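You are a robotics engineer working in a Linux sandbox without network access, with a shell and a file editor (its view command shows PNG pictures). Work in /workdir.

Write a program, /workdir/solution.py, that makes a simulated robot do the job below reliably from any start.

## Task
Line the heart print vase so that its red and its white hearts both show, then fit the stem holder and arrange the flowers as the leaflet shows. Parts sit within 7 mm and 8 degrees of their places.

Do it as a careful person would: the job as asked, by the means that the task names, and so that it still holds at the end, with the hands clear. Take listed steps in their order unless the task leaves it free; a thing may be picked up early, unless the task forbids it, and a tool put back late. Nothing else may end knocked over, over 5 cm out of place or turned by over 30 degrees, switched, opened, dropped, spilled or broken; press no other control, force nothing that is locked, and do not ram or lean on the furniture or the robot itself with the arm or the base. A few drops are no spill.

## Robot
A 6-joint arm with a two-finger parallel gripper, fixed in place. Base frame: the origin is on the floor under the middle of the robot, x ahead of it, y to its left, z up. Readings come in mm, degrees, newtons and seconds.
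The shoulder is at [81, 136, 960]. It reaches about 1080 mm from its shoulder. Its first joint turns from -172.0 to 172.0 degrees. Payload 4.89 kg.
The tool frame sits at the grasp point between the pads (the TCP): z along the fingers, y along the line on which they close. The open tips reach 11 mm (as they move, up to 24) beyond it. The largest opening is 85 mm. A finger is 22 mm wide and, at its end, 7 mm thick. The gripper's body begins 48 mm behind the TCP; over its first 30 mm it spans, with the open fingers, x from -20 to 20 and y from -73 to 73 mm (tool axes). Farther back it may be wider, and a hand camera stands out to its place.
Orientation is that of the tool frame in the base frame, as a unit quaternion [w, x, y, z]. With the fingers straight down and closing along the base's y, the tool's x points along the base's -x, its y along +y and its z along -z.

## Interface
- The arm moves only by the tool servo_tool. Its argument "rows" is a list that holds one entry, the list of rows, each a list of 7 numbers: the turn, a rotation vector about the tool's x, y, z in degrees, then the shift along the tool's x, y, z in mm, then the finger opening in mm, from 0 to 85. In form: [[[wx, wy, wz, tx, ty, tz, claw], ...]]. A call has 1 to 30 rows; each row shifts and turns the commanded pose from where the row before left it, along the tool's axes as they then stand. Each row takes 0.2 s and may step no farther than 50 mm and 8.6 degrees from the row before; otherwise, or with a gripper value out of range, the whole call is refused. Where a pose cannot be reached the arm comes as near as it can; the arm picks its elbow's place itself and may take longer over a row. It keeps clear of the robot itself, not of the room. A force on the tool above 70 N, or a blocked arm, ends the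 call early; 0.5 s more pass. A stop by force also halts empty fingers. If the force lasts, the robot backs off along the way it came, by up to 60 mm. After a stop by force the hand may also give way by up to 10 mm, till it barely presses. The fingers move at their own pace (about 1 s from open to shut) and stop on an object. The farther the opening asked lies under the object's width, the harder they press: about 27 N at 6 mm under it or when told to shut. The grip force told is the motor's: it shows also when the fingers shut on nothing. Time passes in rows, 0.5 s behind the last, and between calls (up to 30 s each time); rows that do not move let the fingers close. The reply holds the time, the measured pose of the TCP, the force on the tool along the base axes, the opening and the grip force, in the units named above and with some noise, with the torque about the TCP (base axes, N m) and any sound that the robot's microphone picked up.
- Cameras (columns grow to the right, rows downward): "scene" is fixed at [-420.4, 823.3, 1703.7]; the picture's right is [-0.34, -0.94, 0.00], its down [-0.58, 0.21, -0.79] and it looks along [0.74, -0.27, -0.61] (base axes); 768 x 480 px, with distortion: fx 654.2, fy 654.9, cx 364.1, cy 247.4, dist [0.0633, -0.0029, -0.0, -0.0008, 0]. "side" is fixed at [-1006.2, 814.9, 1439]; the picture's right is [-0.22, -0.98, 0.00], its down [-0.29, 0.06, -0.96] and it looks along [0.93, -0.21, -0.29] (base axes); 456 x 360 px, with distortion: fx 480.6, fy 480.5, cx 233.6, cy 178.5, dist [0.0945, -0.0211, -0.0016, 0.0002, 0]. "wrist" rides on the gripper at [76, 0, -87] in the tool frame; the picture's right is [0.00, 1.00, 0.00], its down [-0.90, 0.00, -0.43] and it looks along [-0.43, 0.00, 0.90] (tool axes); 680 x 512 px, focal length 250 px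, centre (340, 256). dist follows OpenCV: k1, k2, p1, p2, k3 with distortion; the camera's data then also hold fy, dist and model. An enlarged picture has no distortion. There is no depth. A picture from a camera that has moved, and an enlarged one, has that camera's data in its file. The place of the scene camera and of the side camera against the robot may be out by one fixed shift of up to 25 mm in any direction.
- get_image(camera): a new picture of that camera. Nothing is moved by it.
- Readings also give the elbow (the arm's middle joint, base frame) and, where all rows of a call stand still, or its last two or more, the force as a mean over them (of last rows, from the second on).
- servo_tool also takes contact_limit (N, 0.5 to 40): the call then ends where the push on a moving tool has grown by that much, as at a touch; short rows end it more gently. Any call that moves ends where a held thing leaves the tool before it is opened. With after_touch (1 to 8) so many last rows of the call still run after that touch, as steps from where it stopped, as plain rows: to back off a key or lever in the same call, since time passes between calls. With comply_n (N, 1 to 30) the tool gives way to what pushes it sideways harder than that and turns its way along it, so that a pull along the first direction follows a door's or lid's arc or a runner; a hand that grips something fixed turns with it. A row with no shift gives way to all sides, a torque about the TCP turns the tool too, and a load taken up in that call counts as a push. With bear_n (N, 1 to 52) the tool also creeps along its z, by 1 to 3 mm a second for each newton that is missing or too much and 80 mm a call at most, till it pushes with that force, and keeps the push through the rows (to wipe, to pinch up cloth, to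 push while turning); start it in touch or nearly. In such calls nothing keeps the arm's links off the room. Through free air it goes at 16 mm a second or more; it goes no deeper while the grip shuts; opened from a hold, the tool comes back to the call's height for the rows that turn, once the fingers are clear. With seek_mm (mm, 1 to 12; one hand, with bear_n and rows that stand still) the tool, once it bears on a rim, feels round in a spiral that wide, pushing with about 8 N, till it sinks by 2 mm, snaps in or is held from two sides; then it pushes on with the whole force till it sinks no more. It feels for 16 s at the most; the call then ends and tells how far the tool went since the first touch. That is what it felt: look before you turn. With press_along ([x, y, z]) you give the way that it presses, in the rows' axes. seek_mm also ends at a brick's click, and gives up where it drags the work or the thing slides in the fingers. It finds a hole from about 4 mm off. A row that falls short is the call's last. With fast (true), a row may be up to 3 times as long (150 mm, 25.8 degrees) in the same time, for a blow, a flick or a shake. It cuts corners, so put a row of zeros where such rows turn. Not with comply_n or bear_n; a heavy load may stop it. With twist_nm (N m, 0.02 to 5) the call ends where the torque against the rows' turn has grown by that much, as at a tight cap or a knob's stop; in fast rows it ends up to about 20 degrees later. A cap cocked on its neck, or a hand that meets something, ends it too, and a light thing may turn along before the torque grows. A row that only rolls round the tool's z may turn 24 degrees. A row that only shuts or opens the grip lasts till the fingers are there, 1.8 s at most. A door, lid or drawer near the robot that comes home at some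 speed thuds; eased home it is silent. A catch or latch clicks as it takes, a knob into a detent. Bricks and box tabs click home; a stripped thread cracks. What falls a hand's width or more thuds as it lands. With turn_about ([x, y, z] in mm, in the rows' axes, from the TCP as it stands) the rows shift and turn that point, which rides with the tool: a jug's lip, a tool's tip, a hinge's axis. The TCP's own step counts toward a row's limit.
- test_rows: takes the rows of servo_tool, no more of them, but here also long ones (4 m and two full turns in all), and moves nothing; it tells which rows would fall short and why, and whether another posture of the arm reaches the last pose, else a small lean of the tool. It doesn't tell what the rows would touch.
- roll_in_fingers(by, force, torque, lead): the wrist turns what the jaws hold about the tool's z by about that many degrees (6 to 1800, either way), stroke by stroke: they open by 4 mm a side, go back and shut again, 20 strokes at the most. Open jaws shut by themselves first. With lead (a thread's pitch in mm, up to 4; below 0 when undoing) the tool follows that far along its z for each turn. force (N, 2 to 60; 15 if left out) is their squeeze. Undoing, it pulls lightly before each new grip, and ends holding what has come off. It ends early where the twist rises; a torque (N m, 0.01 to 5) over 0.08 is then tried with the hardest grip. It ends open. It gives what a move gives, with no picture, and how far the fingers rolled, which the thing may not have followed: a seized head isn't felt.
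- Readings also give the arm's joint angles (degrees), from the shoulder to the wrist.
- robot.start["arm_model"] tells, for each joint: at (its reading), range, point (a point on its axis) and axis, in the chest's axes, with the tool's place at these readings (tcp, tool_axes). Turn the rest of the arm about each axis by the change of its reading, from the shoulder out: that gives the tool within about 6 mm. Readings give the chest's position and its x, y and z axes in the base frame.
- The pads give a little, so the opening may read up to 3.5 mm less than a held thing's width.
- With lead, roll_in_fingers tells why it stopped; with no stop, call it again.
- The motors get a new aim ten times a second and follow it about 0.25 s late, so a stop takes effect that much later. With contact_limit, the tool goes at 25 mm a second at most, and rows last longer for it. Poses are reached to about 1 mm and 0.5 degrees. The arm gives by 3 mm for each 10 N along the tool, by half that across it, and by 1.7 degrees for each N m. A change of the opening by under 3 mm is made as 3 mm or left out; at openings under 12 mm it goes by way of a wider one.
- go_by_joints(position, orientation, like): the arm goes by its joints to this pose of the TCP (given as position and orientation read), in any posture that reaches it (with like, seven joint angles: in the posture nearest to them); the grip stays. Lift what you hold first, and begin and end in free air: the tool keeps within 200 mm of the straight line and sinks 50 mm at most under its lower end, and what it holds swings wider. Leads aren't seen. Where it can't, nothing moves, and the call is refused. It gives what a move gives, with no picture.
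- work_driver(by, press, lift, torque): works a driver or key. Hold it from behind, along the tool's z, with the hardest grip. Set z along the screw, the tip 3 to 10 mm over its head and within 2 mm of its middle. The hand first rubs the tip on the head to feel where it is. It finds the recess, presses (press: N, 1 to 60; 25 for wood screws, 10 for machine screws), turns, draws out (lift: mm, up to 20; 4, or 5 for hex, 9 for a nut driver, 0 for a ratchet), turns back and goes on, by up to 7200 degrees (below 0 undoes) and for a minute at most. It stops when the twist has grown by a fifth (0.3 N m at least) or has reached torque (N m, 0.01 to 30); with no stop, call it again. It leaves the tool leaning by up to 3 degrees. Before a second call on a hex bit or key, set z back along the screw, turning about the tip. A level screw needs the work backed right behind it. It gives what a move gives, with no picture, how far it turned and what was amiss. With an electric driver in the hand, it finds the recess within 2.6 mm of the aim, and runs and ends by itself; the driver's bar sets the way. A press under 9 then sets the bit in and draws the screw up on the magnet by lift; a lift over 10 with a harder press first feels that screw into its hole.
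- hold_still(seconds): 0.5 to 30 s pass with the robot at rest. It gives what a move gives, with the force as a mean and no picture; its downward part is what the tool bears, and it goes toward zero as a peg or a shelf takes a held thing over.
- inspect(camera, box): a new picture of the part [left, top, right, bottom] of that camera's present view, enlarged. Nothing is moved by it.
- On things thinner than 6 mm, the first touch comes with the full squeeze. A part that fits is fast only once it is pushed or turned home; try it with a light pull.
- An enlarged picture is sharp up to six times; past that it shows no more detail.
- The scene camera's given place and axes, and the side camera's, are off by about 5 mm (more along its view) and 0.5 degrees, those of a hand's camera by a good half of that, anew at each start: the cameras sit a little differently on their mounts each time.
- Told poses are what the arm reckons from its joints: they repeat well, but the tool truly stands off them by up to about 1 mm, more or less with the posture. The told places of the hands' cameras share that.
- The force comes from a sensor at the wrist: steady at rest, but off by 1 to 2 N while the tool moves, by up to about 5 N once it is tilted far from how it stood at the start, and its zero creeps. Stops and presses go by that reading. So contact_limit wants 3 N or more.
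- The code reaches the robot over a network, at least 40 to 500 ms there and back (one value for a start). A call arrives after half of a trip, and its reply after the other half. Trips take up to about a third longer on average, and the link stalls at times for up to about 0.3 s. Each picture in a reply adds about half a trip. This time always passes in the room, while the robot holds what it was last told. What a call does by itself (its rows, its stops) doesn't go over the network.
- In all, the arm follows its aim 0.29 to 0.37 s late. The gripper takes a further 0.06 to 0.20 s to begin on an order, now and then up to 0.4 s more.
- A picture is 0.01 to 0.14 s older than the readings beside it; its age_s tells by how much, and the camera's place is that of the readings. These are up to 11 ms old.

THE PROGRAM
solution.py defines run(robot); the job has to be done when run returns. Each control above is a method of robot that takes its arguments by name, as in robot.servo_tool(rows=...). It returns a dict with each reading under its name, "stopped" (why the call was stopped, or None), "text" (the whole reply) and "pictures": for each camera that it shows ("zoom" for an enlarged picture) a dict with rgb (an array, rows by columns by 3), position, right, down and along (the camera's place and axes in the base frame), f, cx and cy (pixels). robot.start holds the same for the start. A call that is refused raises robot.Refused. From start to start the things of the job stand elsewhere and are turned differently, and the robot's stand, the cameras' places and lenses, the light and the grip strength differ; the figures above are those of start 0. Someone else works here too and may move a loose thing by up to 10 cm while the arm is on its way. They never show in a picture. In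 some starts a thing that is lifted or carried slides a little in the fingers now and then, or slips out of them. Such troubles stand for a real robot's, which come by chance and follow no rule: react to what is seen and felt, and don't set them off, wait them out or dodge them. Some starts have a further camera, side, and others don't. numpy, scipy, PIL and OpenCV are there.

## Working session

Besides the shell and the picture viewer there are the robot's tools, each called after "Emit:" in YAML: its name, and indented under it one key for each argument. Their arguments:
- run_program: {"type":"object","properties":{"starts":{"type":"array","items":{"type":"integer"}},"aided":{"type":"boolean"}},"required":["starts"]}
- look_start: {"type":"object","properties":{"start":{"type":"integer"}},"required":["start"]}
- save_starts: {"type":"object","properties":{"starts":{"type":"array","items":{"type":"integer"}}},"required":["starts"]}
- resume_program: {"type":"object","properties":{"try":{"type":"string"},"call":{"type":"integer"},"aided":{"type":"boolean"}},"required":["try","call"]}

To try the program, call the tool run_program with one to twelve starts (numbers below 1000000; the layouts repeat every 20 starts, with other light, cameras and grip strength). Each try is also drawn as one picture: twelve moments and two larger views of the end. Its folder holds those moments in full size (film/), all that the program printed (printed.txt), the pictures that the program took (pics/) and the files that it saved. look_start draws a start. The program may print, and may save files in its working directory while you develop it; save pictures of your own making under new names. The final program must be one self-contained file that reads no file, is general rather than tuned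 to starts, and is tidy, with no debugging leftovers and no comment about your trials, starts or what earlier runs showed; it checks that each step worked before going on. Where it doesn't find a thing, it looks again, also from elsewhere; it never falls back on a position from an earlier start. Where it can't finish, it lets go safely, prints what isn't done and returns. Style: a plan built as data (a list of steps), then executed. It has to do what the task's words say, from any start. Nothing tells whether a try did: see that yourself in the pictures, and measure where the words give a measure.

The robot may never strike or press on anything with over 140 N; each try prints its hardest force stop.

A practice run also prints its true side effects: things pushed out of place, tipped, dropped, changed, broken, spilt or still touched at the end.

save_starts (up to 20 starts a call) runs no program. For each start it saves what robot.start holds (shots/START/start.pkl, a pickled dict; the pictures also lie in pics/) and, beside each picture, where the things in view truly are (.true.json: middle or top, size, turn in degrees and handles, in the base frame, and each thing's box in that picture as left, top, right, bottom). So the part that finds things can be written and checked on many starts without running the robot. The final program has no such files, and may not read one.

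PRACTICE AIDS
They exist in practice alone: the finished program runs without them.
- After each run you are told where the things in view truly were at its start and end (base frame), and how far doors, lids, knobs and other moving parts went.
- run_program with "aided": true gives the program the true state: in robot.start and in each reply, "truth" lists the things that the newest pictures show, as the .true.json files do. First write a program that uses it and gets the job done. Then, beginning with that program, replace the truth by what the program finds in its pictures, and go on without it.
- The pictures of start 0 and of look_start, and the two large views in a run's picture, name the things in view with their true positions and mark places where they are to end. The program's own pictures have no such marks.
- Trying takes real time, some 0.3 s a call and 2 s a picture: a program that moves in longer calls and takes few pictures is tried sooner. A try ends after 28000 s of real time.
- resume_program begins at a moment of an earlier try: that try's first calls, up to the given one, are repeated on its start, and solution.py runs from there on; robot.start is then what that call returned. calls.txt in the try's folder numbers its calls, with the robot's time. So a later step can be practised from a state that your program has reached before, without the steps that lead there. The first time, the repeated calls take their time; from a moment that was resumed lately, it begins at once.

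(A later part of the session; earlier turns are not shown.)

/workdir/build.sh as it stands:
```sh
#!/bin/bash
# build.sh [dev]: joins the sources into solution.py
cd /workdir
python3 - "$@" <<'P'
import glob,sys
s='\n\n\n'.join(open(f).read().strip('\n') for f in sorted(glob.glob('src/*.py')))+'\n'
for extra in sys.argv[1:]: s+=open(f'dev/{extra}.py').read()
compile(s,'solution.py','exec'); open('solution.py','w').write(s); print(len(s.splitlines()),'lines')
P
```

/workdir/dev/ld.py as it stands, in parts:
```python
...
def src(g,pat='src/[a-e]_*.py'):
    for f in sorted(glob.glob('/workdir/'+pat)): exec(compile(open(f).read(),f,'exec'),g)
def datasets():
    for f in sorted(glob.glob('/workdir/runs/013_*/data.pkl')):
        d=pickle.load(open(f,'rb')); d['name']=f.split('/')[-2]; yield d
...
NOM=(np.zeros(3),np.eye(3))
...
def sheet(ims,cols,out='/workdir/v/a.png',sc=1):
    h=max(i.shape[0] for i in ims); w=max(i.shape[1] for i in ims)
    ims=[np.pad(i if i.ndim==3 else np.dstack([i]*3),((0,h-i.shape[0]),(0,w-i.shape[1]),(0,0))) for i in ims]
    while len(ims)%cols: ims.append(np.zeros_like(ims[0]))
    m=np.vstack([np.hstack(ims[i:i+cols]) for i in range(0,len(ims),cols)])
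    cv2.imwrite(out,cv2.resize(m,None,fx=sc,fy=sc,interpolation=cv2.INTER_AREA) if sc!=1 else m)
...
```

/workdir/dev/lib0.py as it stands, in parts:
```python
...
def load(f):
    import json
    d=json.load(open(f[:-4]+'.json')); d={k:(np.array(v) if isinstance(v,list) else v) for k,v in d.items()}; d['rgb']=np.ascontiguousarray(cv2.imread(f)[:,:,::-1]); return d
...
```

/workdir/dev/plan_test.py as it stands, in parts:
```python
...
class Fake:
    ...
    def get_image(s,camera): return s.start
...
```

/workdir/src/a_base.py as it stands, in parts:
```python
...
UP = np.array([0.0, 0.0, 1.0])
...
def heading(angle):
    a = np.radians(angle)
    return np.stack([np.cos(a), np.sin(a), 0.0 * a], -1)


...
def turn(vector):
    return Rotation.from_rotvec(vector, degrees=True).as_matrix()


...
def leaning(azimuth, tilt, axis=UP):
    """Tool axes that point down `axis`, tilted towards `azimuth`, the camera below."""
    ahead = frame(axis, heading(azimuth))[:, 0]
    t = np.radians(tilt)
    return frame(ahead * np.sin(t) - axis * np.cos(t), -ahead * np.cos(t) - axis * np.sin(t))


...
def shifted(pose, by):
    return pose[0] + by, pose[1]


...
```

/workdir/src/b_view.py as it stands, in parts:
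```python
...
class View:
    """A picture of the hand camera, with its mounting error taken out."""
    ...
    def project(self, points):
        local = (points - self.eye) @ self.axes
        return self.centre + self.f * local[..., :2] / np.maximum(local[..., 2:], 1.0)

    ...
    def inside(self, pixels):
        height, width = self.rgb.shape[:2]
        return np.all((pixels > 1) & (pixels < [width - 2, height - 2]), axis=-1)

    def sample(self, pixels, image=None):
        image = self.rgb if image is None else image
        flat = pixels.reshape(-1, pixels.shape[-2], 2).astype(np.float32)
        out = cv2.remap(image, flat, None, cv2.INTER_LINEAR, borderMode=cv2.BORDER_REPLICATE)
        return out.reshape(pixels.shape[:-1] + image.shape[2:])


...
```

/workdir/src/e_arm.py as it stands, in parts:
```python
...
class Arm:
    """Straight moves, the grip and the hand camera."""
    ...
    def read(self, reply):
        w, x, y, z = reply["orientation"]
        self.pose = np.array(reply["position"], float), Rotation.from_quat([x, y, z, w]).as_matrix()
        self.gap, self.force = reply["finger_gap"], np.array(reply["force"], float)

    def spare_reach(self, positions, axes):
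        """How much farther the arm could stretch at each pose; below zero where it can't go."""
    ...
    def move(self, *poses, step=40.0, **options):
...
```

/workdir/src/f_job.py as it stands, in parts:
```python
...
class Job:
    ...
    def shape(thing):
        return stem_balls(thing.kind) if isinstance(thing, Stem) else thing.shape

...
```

```bash
cd /workdir && python3 - <<'P'
import pickle,numpy as np
T=pickle.load(open('runs/033_start43/truths.pkl','rb'))
last=None
for c,t in T:
    if c>245:
        r=[(x['centre'],x['yaw'],x['tilt']) for x in t if x['name']=='red rose']
        print(c,r)
P
grep -n -B14 -A6 "Slipped" runs/033_start43/log.txt | cut -c1-200; cat runs/033_start43/calls.txt | grep -i "thud\|sound" ; grep -h "see_planted" runs/033*/log.txt | grep ">" | sed 's/np.float64//g' | cut -c22-70 | sort | awk '{print $1,substr($2,1,4),substr($3,1,5)}' | tr '\n' ' '
```

```text
246 [([326.0, 1.0, 11.0], -88.0, 84), ([730.0, 491.0, 847.0], -46.0, 0), ([586.0, 726.0, 960.0], -39.0, 19), ([592.0, 663.0, 960.0], 7.0, 19)]
247 [([326.0, -1.0, 11.0], -88.0, 84), ([730.0, 491.0, 847.0], -46.0, 0), ([586.0, 726.0, 960.0], -39.0, 19), ([592.0, 663.0, 960.0], 7.0, 19)]
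248 [([326.0, -1.0, 11.0], -88.0, 84), ([730.0, 491.0, 847.0], -46.0, 0), ([586.0, 726.0, 960.0], -39.0, 19), ([592.0, 663.0, 960.0], 7.0, 19)]
249 [([326.0, -1.0, 11.0], -88.0, 84), ([730.0, 491.0, 847.0], -46.0, 0), ([586.0, 726.0, 960.0], -39.0, 19), ([592.0, 663.0, 960.0], 7.0, 19)]
250 [([326.0, -1.0, 11.0], -88.0, 84), ([730.0, 491.0, 847.0], -46.0, 0), ([586.0, 726.0, 960.0], -39.0, 19), ([592.0, 663.0, 960.0], 7.0, 19)]
251 [([326.0, -1.0, 11.0], -88.0, 84), ([730.0, 491.0, 847.0], -46.0, 0), ([586.0, 726.0, 960.0], -39.0, 19), ([592.0, 663.0, 960.0], 7.0, 19)]
252 [([326.0, -1.0, 11.0], -88.0, 84), ([730.0, 491.0, 847.0], -46.0, 0), ([586.0, 726.0, 960.0], -39.0, 19), ([592.0, 663.0, 960.0], 7.0, 19)]
253 [([326.0, -1.0, 11.0], -88.0, 84), ([730.0, 491.0, 847.0], -46.0, 0), ([586.0, 726.0, 960.0], -39.0, 19), ([592.0, 663.0, 960.0], 7.0, 19)]
254 [([326.0, -1.0, 11.0], -88.0, 84), ([730.0, 491.0, 847.0], -46.0, 0), ([586.0, 726.0, 960.0], -39.0, 19), ([592.0, 663.0, 960.0], 7.0, 19)]
255 [([326.0, -1.0, 11.0], -88.0, 84), ([730.0, 491.0, 847.0], -46.0, 0), ([586.0, 726.0, 960.0], -39.0, 19), ([592.0, 663.0, 960.0], 7.0, 19)]
256 [([326.0, -1.0, 11.0], -88.0, 84), ([730.0, 491.0, 847.0], -46.0, 0), ([586.0, 726.0, 960.0], -39.0, 19), ([592.0, 663.0, 960.0], 7.0, 19)]
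257 [([326.0, -1.0, 11.0], -88.0, 84), ([730.0, 491.0, 847.0], -46.0, 0), ([586.0, 726.0, 960.0], -39.0, 19), ([592.0, 663.0, 960.0], 7.0, 19)]
258 [([326.0, -1.0, 11.0], -88.0, 84), ([730.0, 491.0, 847.0], -46.0, 0), ([586.0, 726.0, 960.0], -39.0, 19), ([592.0, 663.0, 960.0], 7.0, 19)]
259 [([326.0, -1.0, 11.0], -88.0, 84), ([730.0, 491.0, 847.0], -46.0, 0), ([586.0, 726.0, 960.0], -39.0, 19), ([592.0, 663.0, 960.0], 7.0, 19)]
260 [([326.0, -1.0, 11.0], -88.0, 84), ([730.0, 491.0, 847.0], -46.0, 0), ([586.0, 726.0, 960.0], -39.0, 19), ([592.0, 663.0, 960.0], 7.0, 19)]
261 [([326.0, -1.0, 11.0], -88.0, 84), ([730.0, 491.0, 847.0], -46.0, 0), ([586.0, 726.0, 960.0], -39.0, 19), ([592.0, 663.0, 960.0], 7.0, 19)]
262 [([326.0, -1.0, 11.0], -88.0, 84), ([730.0, 491.0, 847.0], -46.0, 0), ([586.0, 726.0, 960.0], -39.0, 19), ([592.0, 663.0, 960.0], 7.0, 19)]
263 [([326.0, -1.0, 11.0], -88.0, 84), ([730.0, 491.0, 847.0], -46.0, 0), ([586.0, 726.0, 960.0], -39.0, 19), ([592.0, 663.0, 960.0], 7.0, 19)]
264 [([326.0, -1.0, 11.0], -88.0, 84), ([730.0, 491.0, 847.0], -46.0, 0), ([586.0, 726.0, 960.0], -39.0, 19), ([592.0, 663.0, 960.0], 7.0, 19)]
265 [([326.0, -1.0, 11.0], -88.0, 84), ([730.0, 491.0, 847.0], -46.0, 0), ([586.0, 726.0, 960.0], -39.0, 19), ([592.0, 663.0, 960.0], 7.0, 19)]
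266 [([326.0, -1.0, 11.0], -88.0, 84), ([730.0, 491.0, 847.0], -46.0, 0), ([586.0, 726.0, 960.0], -39.0, 19), ([592.0, 663.0, 960.0], 7.0, 19)]
267 [([326.0, -1.0, 11.0], -88.0, 84), ([730.0, 491.0, 847.0], -46.0, 0), ([586.0, 726.0, 960.0], -39.0, 19), ([592.0, 663.0, 960.0], 7.0, 19)]
268 [([326.0, -1.0, 11.0], -88.0, 84), ([730.0, 491.0, 847.0], -46.0, 0), ([586.0, 726.0, 960.0], -39.0, 19), ([592.0, 663.0, 960.0], 7.0, 19)]
269 [([326.0, -1.0, 11.0], -88.0, 84), ([730.0, 491.0, 847.0], -46.0, 0), ([586.0, 726.0, 960.0], -39.0, 19), ([592.0, 663.0, 960.0], 7.0, 19)]
270 [([326.0, -1.0, 11.0], -88.0, 84), ([730.0, 491.0, 847.0], -46.0, 0), ([586.0, 726.0, 960.0], -39.0, 19), ([592.0, 663.0, 960.0], 7.0, 19)]
271 [([326.0, -1.0, 11.0], -88.0, 84), ([730.0, 491.0, 847.0], -46.0, 0), ([586.0, 726.0, 960.0], -39.0, 19), ([592.0, 663.0, 960.0], 7.0, 19)]
272 [([326.0, -1.0, 11.0], -88.0, 84), ([730.0, 491.0, 847.0], -46.0, 0), ([586.0, 726.0, 960.0], -39.0, 19), ([592.0, 663.0, 960.0], 7.0, 19)]
273 [([326.0, -1.0, 11.0], -88.0, 84), ([730.0, 491.0, 847.0], -46.0, 0), ([586.0, 726.0, 960.0], -39.0, 19), ([592.0, 663.0, 960.0], 7.0, 19)]
274 [([326.0, -1.0, 11.0], -88.0, 84), ([730.0, 491.0, 847.0], -46.0, 0), ([586.0, 726.0, 960.0], -39.0, 19), ([592.0, 663.0, 960.0], 7.0, 19)]
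275 [([326.0, -1.0, 11.0], -88.0, 84), ([730.0, 491.0, 847.0], -46.0, 0), ([586.0, 726.0, 960.0], -39.0, 19), ([592.0, 663.0, 960.0], 7.0, 19)]
276 [([326.0, -1.0, 11.0], -88.0, 84), ([730.0, 491.0, 847.0], -46.0, 0), ([586.0, 726.0, 960.0], -39.0, 19), ([592.0, 663.0, 960.0], 7.0, 19)]
277 [([326.0, -1.0, 11.0], -88.0, 84), ([730.0, 491.0, 847.0], -46.0, 0), ([586.0, 726.0, 960.0], -39.0, 19), ([592.0, 663.0, 960.0], 7.0, 19)]
278 [([326.0, -1.0, 11.0], -88.0, 84), ([730.0, 491.0, 847.0], -46.0, 0), ([586.0, 726.0, 960.0], -39.0, 19), ([592.0, 663.0, 960.0], 7.0, 19)]
279 [([326.0, -1.0, 11.0], -88.0, 84), ([730.0, 491.0, 847.0], -46.0, 0), ([586.0, 726.0, 960.0], -39.0, 19), ([592.0, 663.0, 960.0], 7.0, 19)]
280 [([326.0, -1.0, 11.0], -88.0, 84), ([730.0, 491.0, 847.0], -46.0, 0), ([586.0, 726.0, 960.0], -39.0, 19), ([592.0, 663.0, 960.0], 7.0, 19)]
281 [([326.0, -1.0, 11.0], -88.0, 84), ([730.0, 491.0, 847.0], -46.0, 0), ([586.0, 726.0, 960.0], -39.0, 19), ([592.0, 663.0, 960.0], 7.0, 19)]
282 [([326.0, -1.0, 11.0], -88.0, 84), ([730.0, 491.0, 847.0], -46.0, 0), ([586.0, 726.0, 960.0], -39.0, 19), ([592.0, 663.0, 960.0], 7.0, 19)]
283 [([326.0, -1.0, 11.0], -88.0, 84), ([730.0, 491.0, 847.0], -46.0, 0), ([586.0, 726.0, 960.0], -39.0, 19), ([592.0, 663.0, 960.0], 7.0, 19)]
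284 [([326.0, -1.0, 11.0], -88.0, 84), ([730.0, 491.0, 847.0], -46.0, 0), ([586.0, 726.0, 960.0], -39.0, 19), ([592.0, 663.0, 960.0], 7.0, 19)]
285 [([326.0, -1.0, 11.0], -88.0, 84), ([730.0, 491.0, 847.0], -46.0, 0), ([586.0, 726.0, 960.0], -39.0, 19), ([592.0, 663.0, 960.0], 7.0, 19)]
286 [([326.0, -1.0, 11.0], -88.0, 84), ([730.0, 491.0, 847.0], -46.0, 0), ([586.0, 726.0, 960.0], -39.0, 19), ([592.0, 663.0, 960.0], 7.0, 19)]
287 [([326.0, -1.0, 11.0], -88.0, 84), ([730.0, 491.0, 847.0], -46.0, 0), ([586.0, 726.0, 960.0], -39.0, 19), ([592.0, 663.0, 960.0], 7.0, 19)]
288 [([326.0, -1.0, 11.0], -88.0, 84), ([730.0, 491.0, 847.0], -46.0, 0), ([586.0, 726.0, 960.0], -39.0, 19), ([592.0, 663.0, 960.0], 7.0, 19)]
289 [([326.0, -1.0, 11.0], -88.0, 84), ([730.0, 491.0, 847.0], -46.0, 0), ([586.0, 726.0, 960.0], -39.0, 19), ([592.0, 663.0, 960.0], 7.0, 19)]
290 [([326.0, -1.0, 11.0], -88.0, 84), ([730.0, 491.0, 847.0], -46.0, 0), ([586.0, 726.0, 960.0], -39.0, 19), ([592.0, 663.0, 960.0], 7.0, 19)]
291 [([326.0, -1.0, 11.0], -88.0, 84), ([730.0, 491.0, 847.0], -46.0, 0), ([586.0, 726.0, 960.0], -39.0, 19), ([592.0, 663.0, 960.0], 7.0, 19)]
292 [([326.0, -1.0, 11.0], -88.0, 84), ([730.0, 491.0, 847.0], -46.0, 0), ([586.0, 726.0, 960.0], -39.0, 19), ([592.0, 663.0, 960.0], 7.0, 19)]
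293 [([326.0, -1.0, 11.0], -88.0, 84), ([730.0, 491.0, 847.0], -46.0, 0), ([586.0, 726.0, 960.0], -39.0, 19), ([592.0, 663.0, 960.0], 7.0, 19)]
294 [([326.0, -1.0, 11.0], -88.0, 84), ([730.0, 491.0, 847.0], -46.0, 0), ([586.0, 726.0, 960.0], -39.0, 19), ([592.0, 663.0, 960.0], 7.0, 19)]
295 [([326.0, -1.0, 11.0], -88.0, 84), ([730.0, 491.0, 847.0], -46.0, 0), ([586.0, 726.0, 960.0], -39.0, 19), ([592.0, 663.0, 960.0], 7.0, 19)]
533-241        look<see_neck<grip_stem            inspect [270, 227, 405, 329]
534-       > neck_shift -0.2 
535-242  416.4 take_stem<plant                    7 [625.7 591.6 981.1] F [-0.8 -1.   0.8] g 29.7 13.1  
536-       > take_stem red rose 180 lean 37 
537-       > route [ 533.  552. 1157.] [ 371.  643. 1095.] 
538-243  421.2 travel<see_held_stem<aim           17 [ 369.8  644.4 1094.6] F [-0.2 -1.8  2. ] g 29.7 13.1  
539-244        look<see_held_stem<aim             inspect [199, 84, 475, 291]
540-       > trace red rose end[-0.2 -0.2 -3.2] head[  0.  -0. 157.] seen=1.00 
541-       > neck_shift -0.0 
542-       > neck_shift -0.2 
543-       > tip_seen [-0.6  0.1  0. ] 
544-       > see_held_stem in hand [ 95.1  -0.6 137.2] axis [-34.8   0.2 -45.5] | at [417.2 614.1 937.4] mid [ 397.   630.5 1017.8] true [([398.0, 630.0, 1018.0], -126.0, 18, [931.0, 1104.0])] 
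545-       > route [ 448.  738. 1100.] [ 488.  741. 1083.] 
546-245  423.8 travel<aim<plant                   6 [ 431.6  717.2 1099.2] F [-0.6 -2.   1.8] g 24.0 0.1 stopped in row 4: the held thing left the tool; the commanded pose is  
547:!!! Slipped('it slipped out of the fingers')
548-246  425.4 grip<recover                       3 [ 431.5  717.2 1099.2] F [-0.2 -1.7  1.1] g 24.0 0.0  
549-       > still_holds False 
550-247  427.5 grip<recover                       3 [ 431.6  717.2 1099.2] F [-0.1 -1.8  1.2] g 44.0 0.1  
551-248  430.3 feel<recover                       9 [ 431.3  717.2 1139.7] F [-0.1 -1.7  1.5] g 44.0 0.0  
552-=== step 11 plant ['red rose', 180] after call 248 wall 669s cpu 21s
553-       > route [573. 553. 987.] [624. 591. 975.] 
('pink', (0.9 (-0.9 ('pink', (0.9 (-1.3 ('pink', (0.9 (-0.1 ('pink', (0.9 (-1.1 ('pink', (0.9 (-2.1 ('pink', (0.9 (-0.5 ('pink', (0.9 (-0.7 ('pink', (0.9 (-1.7 ('pink', (0.9 (-1.3 ('pink', (0.9 (0.0) ('pink', (0.9 (-0.7 ('pink', (0.9 (0.39 ('pink', (0.9 (-1.9 ('pink', (0.9 (-0.5 ('pink', (0.9 (-0.7 ('pink', (0.9 (0.39 ('pink', (0.9 (-1.1 ('pink', (0.9 (-0.5 ('pink', (0.9 (-0.9 ('pink', (0.9 (-1.1 ('red', (0.0 (-4.3 ('red', (0.0 (-5.3 ('red', (0.0 (2.19 ('red', (0.9 (-0.3 ('red', (0.9 (-0.3 ('red', (0.9 (-5.7 ('red', (0.9 (0.59 ('red', (0.9 (-0.3 ('red', (0.9 (-0.7 ('red', (0.9 (-1.3 ('red', (0.9 (-3.1 ('red', (0.9 (-3.1 ('red', (0.9 (-3.3 ('red', (0.9 (-3.5 ('red', (0.9 (-1.1 ('red', (0.9 (-3.1 ('red', (0.9 (-3.7 ('red', (0.9 (-4.5 ('red', (0.9 (-1.9 ('red', (0.9 (-2.1 ('red', (0.9 (-2.7 ('red', (0.9 (-2.9 ('red', (0.9 (-3.1 ('red', (0.9 (-3.3 ('red', (0.9 (-4.7 ('red', (0.9 (-3.7 ('red', (0.9 (-4.1 ('red', (0.9 (-4.3 ('red', (0.9 (-6.5 ('red', (0.9 (-0.7 ('red', (0.9 (-2.9 ('red', (0.9 (-0.3 ('red', (0.9 (-1.5 ('red',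 (0.9 (-3.1 ('red', (0.9 (-2.1 ('red', (0.9 (-3.9 ('red', (0.9 (-3.3 ('red', (0.9 (-5.3 ('white', (0.9 (0.19 ('white', (0.9 (-1.5 ('white', (0.9 (-0.7 ('white', (0.9 (-3.1 ('white', (0.9 (0.39 ('white', (0.9 (-0.3 ('white', (0.9 (-1.5 ('white', (0.9 (-2.7 ('white', (0.9 (-1.3 ('white', (0.9 (-1.3 ('white', (0.9 (-3.1 ('white', (0.9 (-1.3 ('white', (0.9 (-1.9 ('white', (0.9 (-3.5 ('white', (0.9 (-1.1 ('white', (0.9 (-1.3 ('white', (0.9 (-2.3 ('white', (0.9 (-2.3 ('white', (0.9 (-2.1 ('white', (0.9 (-2.5 0   0   0   0   0   0   0   0   0   0   0   
```

```bash
cd /workdir && cat > dev/x4.py <<'P'
def run(robot):
    np.set_printoptions(precision=1,suppress=True)
    arm=Arm(robot); arm.opening=24
    start=arm.pose
    def truth():
        t=robot.get_image(camera='wrist')['truth']
        x=min((x for x in t if x['name']=='red rose'),key=lambda x:np.linalg.norm(x['centre']-arm.pose[0]))
        return (x['centre']-arm.pose[0])@arm.pose[1],x['yaw'],x['tilt']
    print(*truth())
    for rep in range(16):
        try: arm.move(shifted(start,np.array([-20,0,20.])*(1-rep%2)))
        except Trouble as e: print(e)
        print(*truth(),arm.gap)
P
./build.sh x4; grep "g [0-9]" runs/033_start49/log.txt | awk '$1>75' | sed 's/.* g //' | awk '{print $1"/"$2}' | uniq | tr '\n' ' ' | cut -c1-1200
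```

```text
1555 lines
84.8/0.0 84.8/0.1 64.0/0.0 64.0/0.1 64.0/0.0 49.6/16.0 49.6/16.2 49.6/16.5 49.6/16.3 49.6/15.9 49.6/16.2 49.6/15.9 49.6/16.8 49.6/16.4 49.6/16.2 49.6/16.4 49.6/16.2 49.2/15.1 48.8/16.4 48.8/16.8 48.8/16.2 48.8/16.0 48.8/16.4 48.4/15.0 48.4/14.8 48.4/14.6 48.4/14.4 48.4/14.6 48.4/14.7 48.4/15.1 47.5/16.1 47.5/16.0 47.5/15.7 47.5/16.5 47.5/15.9 47.5/15.7 47.5/15.6 47.5/16.4 47.5/16.1 47.5/15.8 47.5/16.1 47.5/15.4 47.5/16.1 47.5/15.8 47.5/16.2 47.5/16.0 47.5/15.5 47.5/15.8 47.5/15.7 47.5/15.3 47.5/16.3 47.5/16.1 47.5/15.8 47.5/15.6 47.2/16.0 47.2/15.8 47.2/16.0 47.2/15.6 47.2/16.0 47.2/15.2 47.2/16.1 47.2/15.7 47.2/15.8 47.2/15.4 47.2/16.2 47.2/15.6 47.2/16.1 47.2/16.0 47.2/15.5 47.2/15.8 47.2/15.9 47.2/15.5 47.2/15.9 47.2/15.6 47.2/15.5 47.2/15.9 47.2/15.4 47.2/15.6 46.0/14.7 46.0/14.3 46.0/14.6 46.0/14.3 46.0/14.9 46.0/14.3 46.0/14.2 46.0/14.3 46.0/14.8 46.0/14.6 46.0/14.7 46.0/15.0 46.0/14.8 46.0/14.2 46.0/26.4 46.0/26.7 46.0/26.6 43.6/0.1 64.8/0.1 64.8/0.0 
```

Emit:
resume_program:
  try: "033_start43"
  call: 244
  aided: true

```text
start 43: the program ran to its end; ended at 454 s after 34 calls; force stops 0; side effects: stem on the floor; picture: runs/034_start43/film.png
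truly, at the start (base frame, mm): heart print vase middle [560.0, 692.0, 833.0], turned 44.0 degrees; pink card liner middle [424.0, 788.0, 831.0], turned -49.0 degrees; stem holder middle [344.0, 719.0, 796.0], turned -49.0 degrees; heart pick middle [680.0, 545.0, 864.0], turned -46.0 degrees; red rose middle [626.0, 599.0, 847.0], turned -46.0 degrees; white rosebud middle [537.0, 511.0, 831.0], turned -46.0 degrees; red rose middle [731.0, 492.0, 847.0], turned -46.0 degrees; pink rosebud middle [589.0, 459.0, 830.0], turned -46.0 degrees; red rose middle [582.0, 556.0, 848.0], turned -46.0 degrees; white rosebud middle [641.0, 405.0, 831.0], turned -46.0 degrees; red rose middle [685.0, 447.0, 848.0], turned -46.0 degrees; pink rosebud middle [632.0, 501.0, 831.0], turned -46.0 degrees; stem block middle [633.0, 502.0, 780.0], turned -46.0 degrees; red card liner middle [261.0, 811.0, 831.0], turned -49.0 degrees
truly, at the end (base frame, mm): heart print vase middle [560.0, 692.0, 833.0], turned 44.0 degrees; pink card liner middle [560.0, 692.0, 836.0], turned -49.0 degrees; stem holder middle [559.0, 692.0, 903.0], turned -39.0 degrees; heart pick middle [559.0, 694.0, 994.0], turned -39.0 degrees; red rose middle [-24.0, 599.0, 11.0], turned -163.0 degrees; white rosebud middle [598.0, 695.0, 944.0], turned 22.0 degrees; red rose middle [730.0, 491.0, 847.0], turned -46.0 degrees; pink rosebud middle [556.0, 730.0, 944.0], turned -87.0 degrees; red rose middle [586.0, 726.0, 960.0], turned -39.0 degrees; white rosebud middle [521.0, 687.0, 944.0], turned -47.0 degrees; red rose middle [592.0, 663.0, 960.0], turned 7.0 degrees; pink rosebud middle [563.0, 654.0, 944.0], turned 29.0 degrees; red card liner middle [261.0, 811.0, 831.0], turned -49.0 degrees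; white card liner middle [343.0, 882.0, 831.0], turned -49.0 degrees; liner board middle [343.0, 800.0, 764.0], turned -49.0 degrees; stem block middle [633.0, 502.0, 780.0], turned -46.0 degrees
truly, parts that move: butterfly box flap turns from 0 (shut) to 95 (open) degrees: -0 at the start, -0 to -0 on the way, -0 at the end
[43.5 -0.5 70.7] -126.0 18
it slipped out of the fingers
[-40.1   4.6 284.3] 7.0 19 24.0
[-42.7   2.8 256.4] 7.0 19 24.0
[-40.    4.5 285.4] 7.0 19 24.0
[-43.7   2.8 256.4] 7.0 19 24.0
[-40.    3.6 285.1] 7.0 19 24.0
[-42.9   3.6 256.5] 7.0 19 24.0
[-40.4   3.3 284.6] 7.0 19 24.0
[-43.3   3.1 256.9] 7.0 19 24.0
[-40.7   4.3 285.3] 7.0 19 24.0
[-42.9   2.4 255.6] 7.0 19 24.0
[-41.    4.3 285.4] 7.0 19 24.0
[-42.8   3.5 256.7] 7.0 19 24.0
[-41.    5.2 285.2] 7.0 19 24.0
[-40.6   1.7 256.9] 7.0 19 24.0
[-41.2   4.1 284.7] 7.0 19 24.0
[-42.1   2.2 256.6] 7.0 19 24.0
```

```bash
cd /workdir && cat > dev/x4.py <<'P'
def run(robot):
    np.set_printoptions(precision=1,suppress=True)
    arm=Arm(robot); arm.opening=24
    start=arm.pose
    def truth():
        r=robot.get_image(camera='wrist'); t=r['truth']
        xs=[x for x in t if x['name']=='red rose' and min(np.linalg.norm(np.array(x['centre'])-c) for c in ([730,491,847],[586,726,960],[592,663,960]))>6]
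        if not xs: return ('none',)
        x=xs[0]
        return r.get('clock'),x['centre'],(x['centre']-arm.pose[0])@arm.pose[1],x['yaw'],x['tilt']
    print(*truth()); last=None
    for rep in range(60):
        t=truth()
        if t[1:]!=last if t[0]=='none' else t[1]!=last: print(rep,*t)
        last=t[1:] if t[0]=='none' else t[1]
        if rep%6==5:
            try: arm.move(shifted(start,np.array([0,0,6.])*(1-rep//6%2)))
            except Trouble as e: print(e)
P
./build.sh x4
```

```text
1560 lines
```

Emit:
resume_program:
  try: "033_start43"
  call: 242
  aided: true

```text
start 43: the program ran to its end; ended at 468 s after 72 calls; force stops 0; side effects: stem is still touched; picture: runs/035_start43/film.png
truly, at the start (base frame, mm): heart print vase middle [560.0, 692.0, 833.0], turned 44.0 degrees; pink card liner middle [424.0, 788.0, 831.0], turned -49.0 degrees; stem holder middle [344.0, 719.0, 796.0], turned -49.0 degrees; heart pick middle [680.0, 545.0, 864.0], turned -46.0 degrees; red rose middle [626.0, 599.0, 847.0], turned -46.0 degrees; white rosebud middle [537.0, 511.0, 831.0], turned -46.0 degrees; red rose middle [731.0, 492.0, 847.0], turned -46.0 degrees; pink rosebud middle [589.0, 459.0, 830.0], turned -46.0 degrees; red rose middle [582.0, 556.0, 848.0], turned -46.0 degrees; white rosebud middle [641.0, 405.0, 831.0], turned -46.0 degrees; red rose middle [685.0, 447.0, 848.0], turned -46.0 degrees; pink rosebud middle [632.0, 501.0, 831.0], turned -46.0 degrees; stem block middle [633.0, 502.0, 780.0], turned -46.0 degrees; red card liner middle [261.0, 811.0, 831.0], turned -49.0 degrees
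truly, at the end (base frame, mm): heart print vase middle [560.0, 692.0, 833.0], turned 44.0 degrees; pink card liner middle [560.0, 692.0, 836.0], turned -49.0 degrees; stem holder middle [559.0, 692.0, 903.0], turned -39.0 degrees; heart pick middle [559.0, 694.0, 994.0], turned -39.0 degrees; red rose middle [626.0, 599.0, 898.0], turned -46.0 degrees; white rosebud middle [598.0, 695.0, 944.0], turned 22.0 degrees; red rose middle [730.0, 491.0, 847.0], turned -46.0 degrees; pink rosebud middle [556.0, 730.0, 944.0], turned -87.0 degrees; red rose middle [586.0, 726.0, 960.0], turned -39.0 degrees; white rosebud middle [521.0, 687.0, 944.0], turned -47.0 degrees; red rose middle [592.0, 663.0, 960.0], turned 7.0 degrees; pink rosebud middle [563.0, 654.0, 944.0], turned 29.0 degrees; stem block middle [633.0, 502.0, 780.0], turned -46.0 degrees; leaflet middle [771.0, 700.0, 893.0], turned -45.0 degrees; liner board middle [343.0, 800.0, 764.0], turned -49.0 degrees; white card liner middle [343.0, 882.0, 831.0], turned -49.0 degrees
truly, parts that move: butterfly box flap turns from 0 (shut) to 95 (open) degrees: -0 at the start, -0 to -0 on the way, -0 at the end
None [626.0, 600.0, 899.0] [43.1 -1.  70.5] -46.0 0
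0 None [626.0, 600.0, 899.0] [43.1 -1.  70.5] -46.0 0
6 None [626.0, 600.0, 905.0] [43.  -0.9 70.7] -46.0 0
12 None [625.0, 600.0, 899.0] [43.2 -0.1 70.9] -46.0 0
18 None [625.0, 600.0, 904.0] [43.3  0.1 70.7] -46.0 0
24 None [625.0, 599.0, 899.0] [43.2 -0.3 70.1] -46.0 1
30 None [625.0, 600.0, 905.0] [43.3 -0.3 70.7] -46.0 0
36 None [626.0, 599.0, 899.0] [43.7 -0.5 70.3] -46.0 0
42 None [625.0, 600.0, 905.0] [43.2 -0.3 70.6] -46.0 0
48 None [626.0, 601.0, 899.0] [42.9 -0.6 70.6] -46.0 0
54 None [625.0, 600.0, 905.0] [43.8 -0.6 70.4] -46.0 1
```

```bash
cd /workdir && cat > dev/x4.py <<'P'
def run(robot):
    np.set_printoptions(precision=1,suppress=True)
    arm=Arm(robot); arm.opening=24
    start=arm.pose
    def truth():
        r=robot.get_image(camera='scene'); t=r['truth']
        xs=[x for x in t if x['name']=='red rose' and min(np.linalg.norm(np.array(x['centre'])-c) for c in ([730,491,847],[586,726,960],[592,663,960]))>6]
        if not xs: return ('none',)
        x=xs[0]
        return x['centre'],(x['centre']-arm.pose[0])@arm.pose[1],x['yaw'],x['tilt'],arm.gap
    for rep in range(14):
        try: arm.move(shifted(start,np.array([20,-110,60.])*(1-rep%2)))
        except Trouble as e:
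            print(e,arm.pose[0])
            for _ in range(4): print(*truth())
            break
        print(*truth())
P
./build.sh x4
```

```text
1559 lines
```

Emit:
resume_program:
  try: "033_start43"
  call: 242
  aided: true

```text
start 43: the program ran to its end; ended at 444 s after 24 calls; force stops 0; side effects: none; picture: runs/036_start43/film.png
truly, at the start (base frame, mm): heart print vase middle [560.0, 692.0, 833.0], turned 44.0 degrees; pink card liner middle [424.0, 788.0, 831.0], turned -49.0 degrees; stem holder middle [344.0, 719.0, 796.0], turned -49.0 degrees; heart pick middle [680.0, 545.0, 864.0], turned -46.0 degrees; red rose middle [626.0, 599.0, 847.0], turned -46.0 degrees; white rosebud middle [537.0, 511.0, 831.0], turned -46.0 degrees; red rose middle [731.0, 492.0, 847.0], turned -46.0 degrees; pink rosebud middle [589.0, 459.0, 830.0], turned -46.0 degrees; red rose middle [582.0, 556.0, 848.0], turned -46.0 degrees; white rosebud middle [641.0, 405.0, 831.0], turned -46.0 degrees; red rose middle [685.0, 447.0, 848.0], turned -46.0 degrees; pink rosebud middle [632.0, 501.0, 831.0], turned -46.0 degrees; stem block middle [633.0, 502.0, 780.0], turned -46.0 degrees; red card liner middle [261.0, 811.0, 831.0], turned -49.0 degrees
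truly, at the end (base frame, mm): heart print vase middle [560.0, 692.0, 833.0], turned 44.0 degrees; stem holder middle [559.0, 692.0, 903.0], turned -39.0 degrees; heart pick middle [559.0, 694.0, 994.0], turned -39.0 degrees; red rose middle [659.0, 510.0, 811.0], turned -152.0 degrees; white rosebud middle [598.0, 695.0, 944.0], turned 22.0 degrees; red rose middle [730.0, 492.0, 847.0], turned -46.0 degrees; pink rosebud middle [556.0, 730.0, 944.0], turned -87.0 degrees; red rose middle [586.0, 726.0, 960.0], turned -39.0 degrees; white rosebud middle [521.0, 687.0, 944.0], turned -47.0 degrees; red rose middle [592.0, 663.0, 960.0], turned 7.0 degrees; pink rosebud middle [563.0, 654.0, 944.0], turned 29.0 degrees; stem block middle [633.0, 502.0, 780.0], turned -46.0 degrees; leaflet middle [771.0, 700.0, 893.0], turned -45.0 degrees; liner board middle [343.0, 800.0, 764.0], turned -49.0 degrees; white card liner middle [343.0, 882.0, 831.0], turned -49.0 degrees; string art plaque middle [1050.0, 476.0, 918.0], turned -142.0 degrees
[645.0, 490.0, 959.0] [43.6 -0.6 71.3] -40.0 1 29.7
[626.0, 600.0, 898.0] [43.6 -1.2 70.4] -40.0 0 29.7
[646.0, 489.0, 959.0] [43.8 -1.  70.9] -40.0 0 29.7
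[626.0, 600.0, 898.0] [43.7 -0.7 70.4] -40.0 1 29.7
[646.0, 490.0, 959.0] [43.4 -0.4 70.8] -40.0 1 29.7
[626.0, 600.0, 898.0] [43.5 -1.1 70.9] -40.0 0 29.7
[647.0, 489.0, 959.0] [43.6 -1.  71. ] -40.0 0 29.7
[624.0, 601.0, 899.0] [42.8 -0.3 70.4] -40.0 1 29.7
[647.0, 490.0, 959.0] [43.6 -1.1 70.3] -40.0 1 29.7
it slipped out of the fingers [627.7 581.7 986. ]
[677.0, 523.0, 811.0] [154.5 -45.3 102.9] 47.0 84 24.0
[665.0, 514.0, 811.0] [161.  -32.7  98. ] -156.0 84 24.0
[659.0, 510.0, 811.0] [163.9 -26.4  95.8] -152.0 84 24.0
[659.0, 510.0, 811.0] [163.9 -26.4  95.8] -152.0 84 24.0
```

```bash
cd /workdir && ls runs/013_*/data.pkl | wc -l; ls runs/036_start43 runs/036_start43/pics | head -12 | tr '\n' ' '; cat > dev/t24.py <<'P'
import sys; sys.path.insert(0,'dev')
from ld import *
src(globals())
ims=[]
for d in list(datasets())[:6]:
    views=[View(d[k]['pic'],NOM,None) for k in ('s0','s1','s2')]
    u,v=np.meshgrid(np.arange(1150,600,-1.5),np.arange(520,-380,-1.5),indexing='ij')
    P=u[...,None]*heading(45)+v[...,None]*heading(135)+760*UP
    acc=np.zeros(P.shape); best=np.full(P.shape[:2],-1e9)
    for w in views:
        px=w.project(P); ok=w.inside(px); sc=np.where(ok,-np.linalg.norm(P-w.eye,axis=-1),-1e9)
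        acc=np.where((sc>best)[...,None],w.sample(px),acc); best=np.maximum(best,sc)
    im=np.ascontiguousarray((255*(acc/255)**.7)[...,::-1].astype(np.uint8))
    for uu in (700,800,900): cv2.line(im,(0,int((1150-uu)/1.5)),(15,int((1150-uu)/1.5)),(0,255,0),2)
    cv2.putText(im,d['name'][4:],(5,20),0,.6,(0,255,255),2); ims.append(im)
sheet(ims,2)
P
python3 dev/t24.py
```

```text
8
runs/036_start43: calls.txt film film.png pics printed.txt solution.py  runs/036_start43/pics: 285_wrist.json 285_wrist.png 287_scene.json 
```

View /workdir/v/a.png

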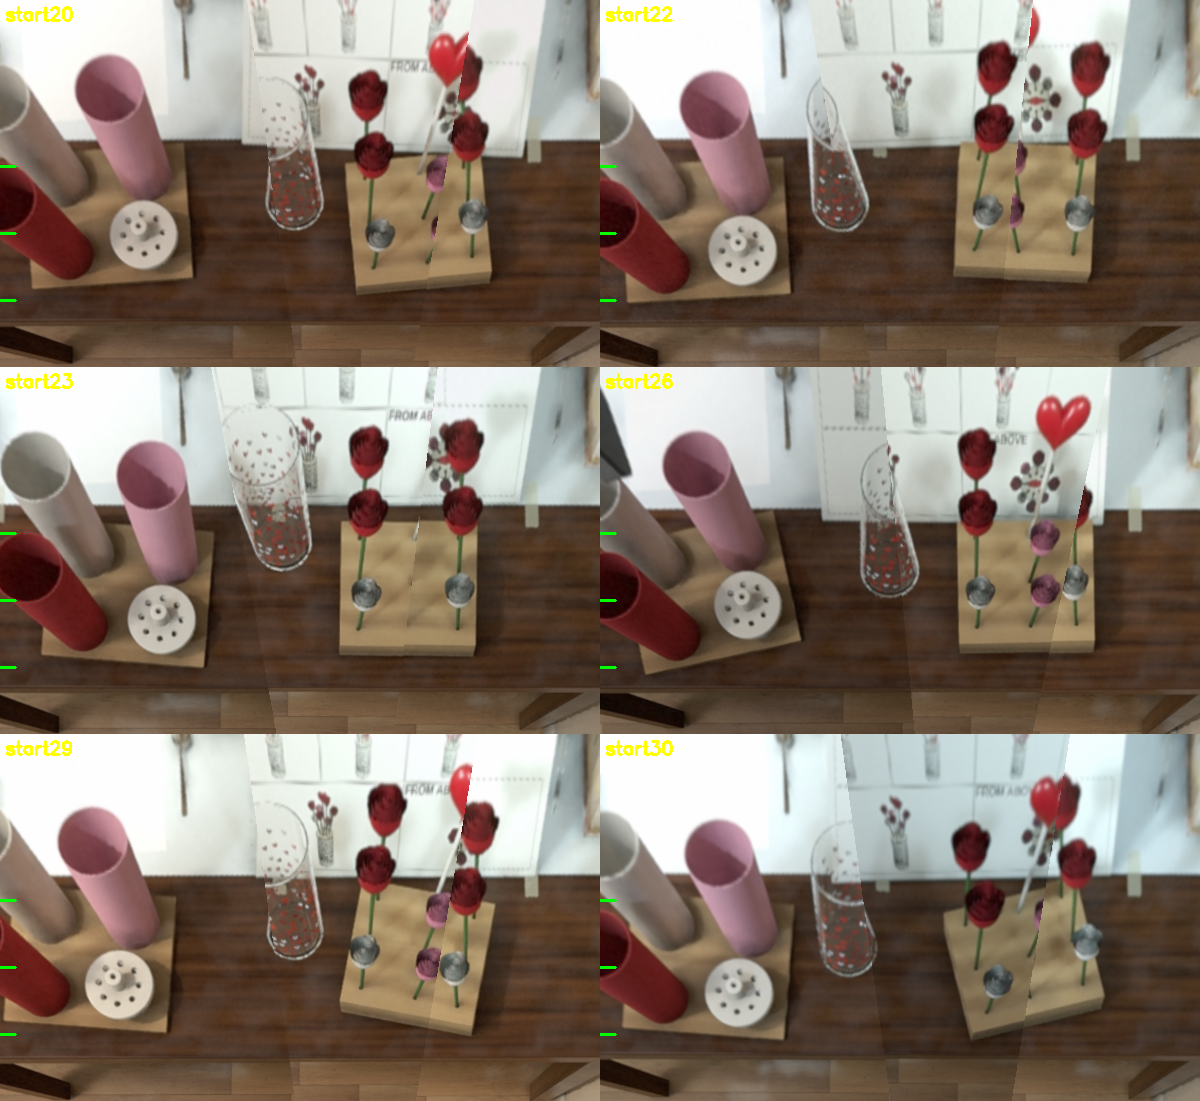

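```bash
cd /workdir && cat > dev/fake.py <<'P'
import sys; sys.path.insert(0,'dev')
from ld import *
src(globals(),'src/*.py')
class Fake:
    def __init__(s,n=0): s.start=pickle.load(open(f'shots/{n}/start.pkl','rb'))
    def get_image(s,camera): return s.start
P
cat > dev/t25.py <<'P'
exec(open('dev/fake.py').read())
arm=Arm(Fake())
for r in (700,750,800,850,900):
    p=r*heading(50)+785*UP; out=[]
    for az in range(0,360,45):   # direction of tilt relative to outwards
        ok=[t for t in range(0,60,5) if arm.spare_reach(p,leaning(50+az,t)@turn(60*UP))>5]
        out.append(f'{az}:{ok[0] if ok else "-"}-{ok[-1] if ok else "-"}')
    print(r,*out)
P
python3 dev/t25.py
```

```text
700 0:0-55 45:0-55 90:0-55 135:0-55 180:0-55 225:20-55 270:0-50 315:0-55
750 0:0-55 45:0-55 90:0-55 135:0-55 180:0-45 225:20-55 270:0-55 315:0-55
800 0:0-55 45:0-55 90:0-55 135:0-45 180:0-30 225:20-45 270:0-55 315:0-55
850 0:0-55 45:0-55 90:0-55 135:0-30 180:0-20 225:20-30 270:0-55 315:0-55
900 0:0-55 45:0-55 90:0-55 135:0-15 180:0-10 225:--- 270:0-55 315:0-55
```

```bash
cd /workdir && python3 - <<'P'
import glob,re,json,numpy as np
Q={}
for f in glob.glob('runs/03[23]_*/log.txt'):
    if '033_start49' in f or '033_start57' in f: continue
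    L=open(f).read().split('\n')
    for i,l in enumerate(L):
        if '> see_held_part' in l:
            q=max(float(re.search('q=([\d.]+)',x).group(1)) for x in L[i-2:i]); Q.setdefault((L[i-1].split()[2],L[i-3].split()[1].split('<')[2]),[]).append(q)
        if 'look<aim' in l:
            q=max(float(re.search('q=([\d.]+)',x).group(1)) for x in L[i+1:i+3] if 'q=' in x); Q.setdefault('aim',[]).append(q)
for k,v in Q.items(): print(k,len(v),np.percentile(v,[0,10,50,100]))
for t in json.load(open('shots/3/pics/000_scene.true.json'))['things']:
    if t['name'] in('stem block','liner board','leaflet','heart pick'): print(t)
P
grep -n "d48" -r /dev/null; sed -n '/=== step 9 /,/=== step 10 /p' runs/033_start43/log.txt | grep -v "route\|fit h" | tail -22 | cut -c1-170
```

```text
('liner_edges', 'over_vase') 22 [0.72  0.851 0.91  0.97 ]
('liner_edges', 'nest') 12 [0.84  0.851 0.89  0.97 ]
('holder_edges', 'over_vase') 19 [0.76 0.76 0.81 0.93]
('holder_edges', 'nest') 27 [0.77 0.78 0.81 0.93]
('holder_edges', 'fit_holder') 19 [0.76  0.768 0.8   0.9  ]
aim 179 [0.44  0.658 0.8   0.97 ]
{'name': 'heart pick', 'centre': [680.0, 545.0, 864.0], 'size': [50.0, 18.0, 201.0], 'yaw': -46.0, 'tilt': 1, 'foot_top_z': [763.0, 965.0], 'box': [462, 252, 497, 327]}
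       > see_held_stem in hand [ 94.4  -0.7 137.1] axis [-34.3   0.3 -45.9] | at [418.7 612.7 936.6] mid [ 434.5  633.2 1017.1] true [([436.0, 634.0, 1017.0], -38.0, 19, 
193  334.2 travel<aim<plant                   14 [ 607.9  748.9 1086.6] F [-0.9 -0.7  0.8] g 29.7 13.5  
194        look<aim<plant                     inspect [144, 0, 532, 292]
       > trace red rose end[ -2.    0.  -18.6] head[  0.  -0. 157.] seen=0.00 
       > neck_shift 1.2 
       > neck_shift 0.8 
       > tip_seen [-7.  -5.5  3.1] 
195  336.4 settle<aim<plant                   1 [ 605.5  749.3 1078.8] F [-0.8 -1.5  0.8] g 29.7 13.0  
196  337.6 settle<aim<plant                   1 [ 604.6  749.7 1077.6] F [-0.4 -1.3  0.9] g 29.7 13.5  
197  338.8 settle<aim<plant                   1 [ 604.   749.  1078.1] F [-0.3 -1.3  1.1] g 29.7 12.8  
198  341.2 feel<push_in<plant                 7 [ 602.2  745.1 1065.4] F [-0.5 -0.9  1.1] g 29.7 13.3  
199  344.4 feel<push_in<plant                 12 [ 596.5  739.6 1041.1] F [-0.5 -1.   1.2] g 29.7 13.5 stopped in row 11: the force on the tool changed by as much as was 
200        look<see_neck<push_in              inspect [285, 237, 399, 323]
       > neck_shift -13.0 
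       > push_in depth 48.2 
201  347.1 grip<let_go<plant                  3 [ 596.5  739.6 1041.1] F [-0.4 -0.7  1. ] g 48.3 0.0  
202  348.7 let_go<plant                       3 [ 605.5  749.9 1083.3] F [-0.4 -1.2  0.3] g 48.3 0.0  
203        look<see_planted<plant             inspect [217, 76, 466, 263]
       > trace red rose end[ 2.  -0.  21.2] head[ -5.    0.1 157. ] seen=0.00 
       > neck_shift 3.2 
       > see_planted ('red', np.float64(0.0), np.float64(2.199999999999992)) 
=== step 10 plant ['red rose', 0] after call 203 wall 552s cpu 17s<stdin>:8: SyntaxWarning: invalid escape sequence '\d'
<stdin>:10: SyntaxWarning: invalid escape sequence '\d'
```

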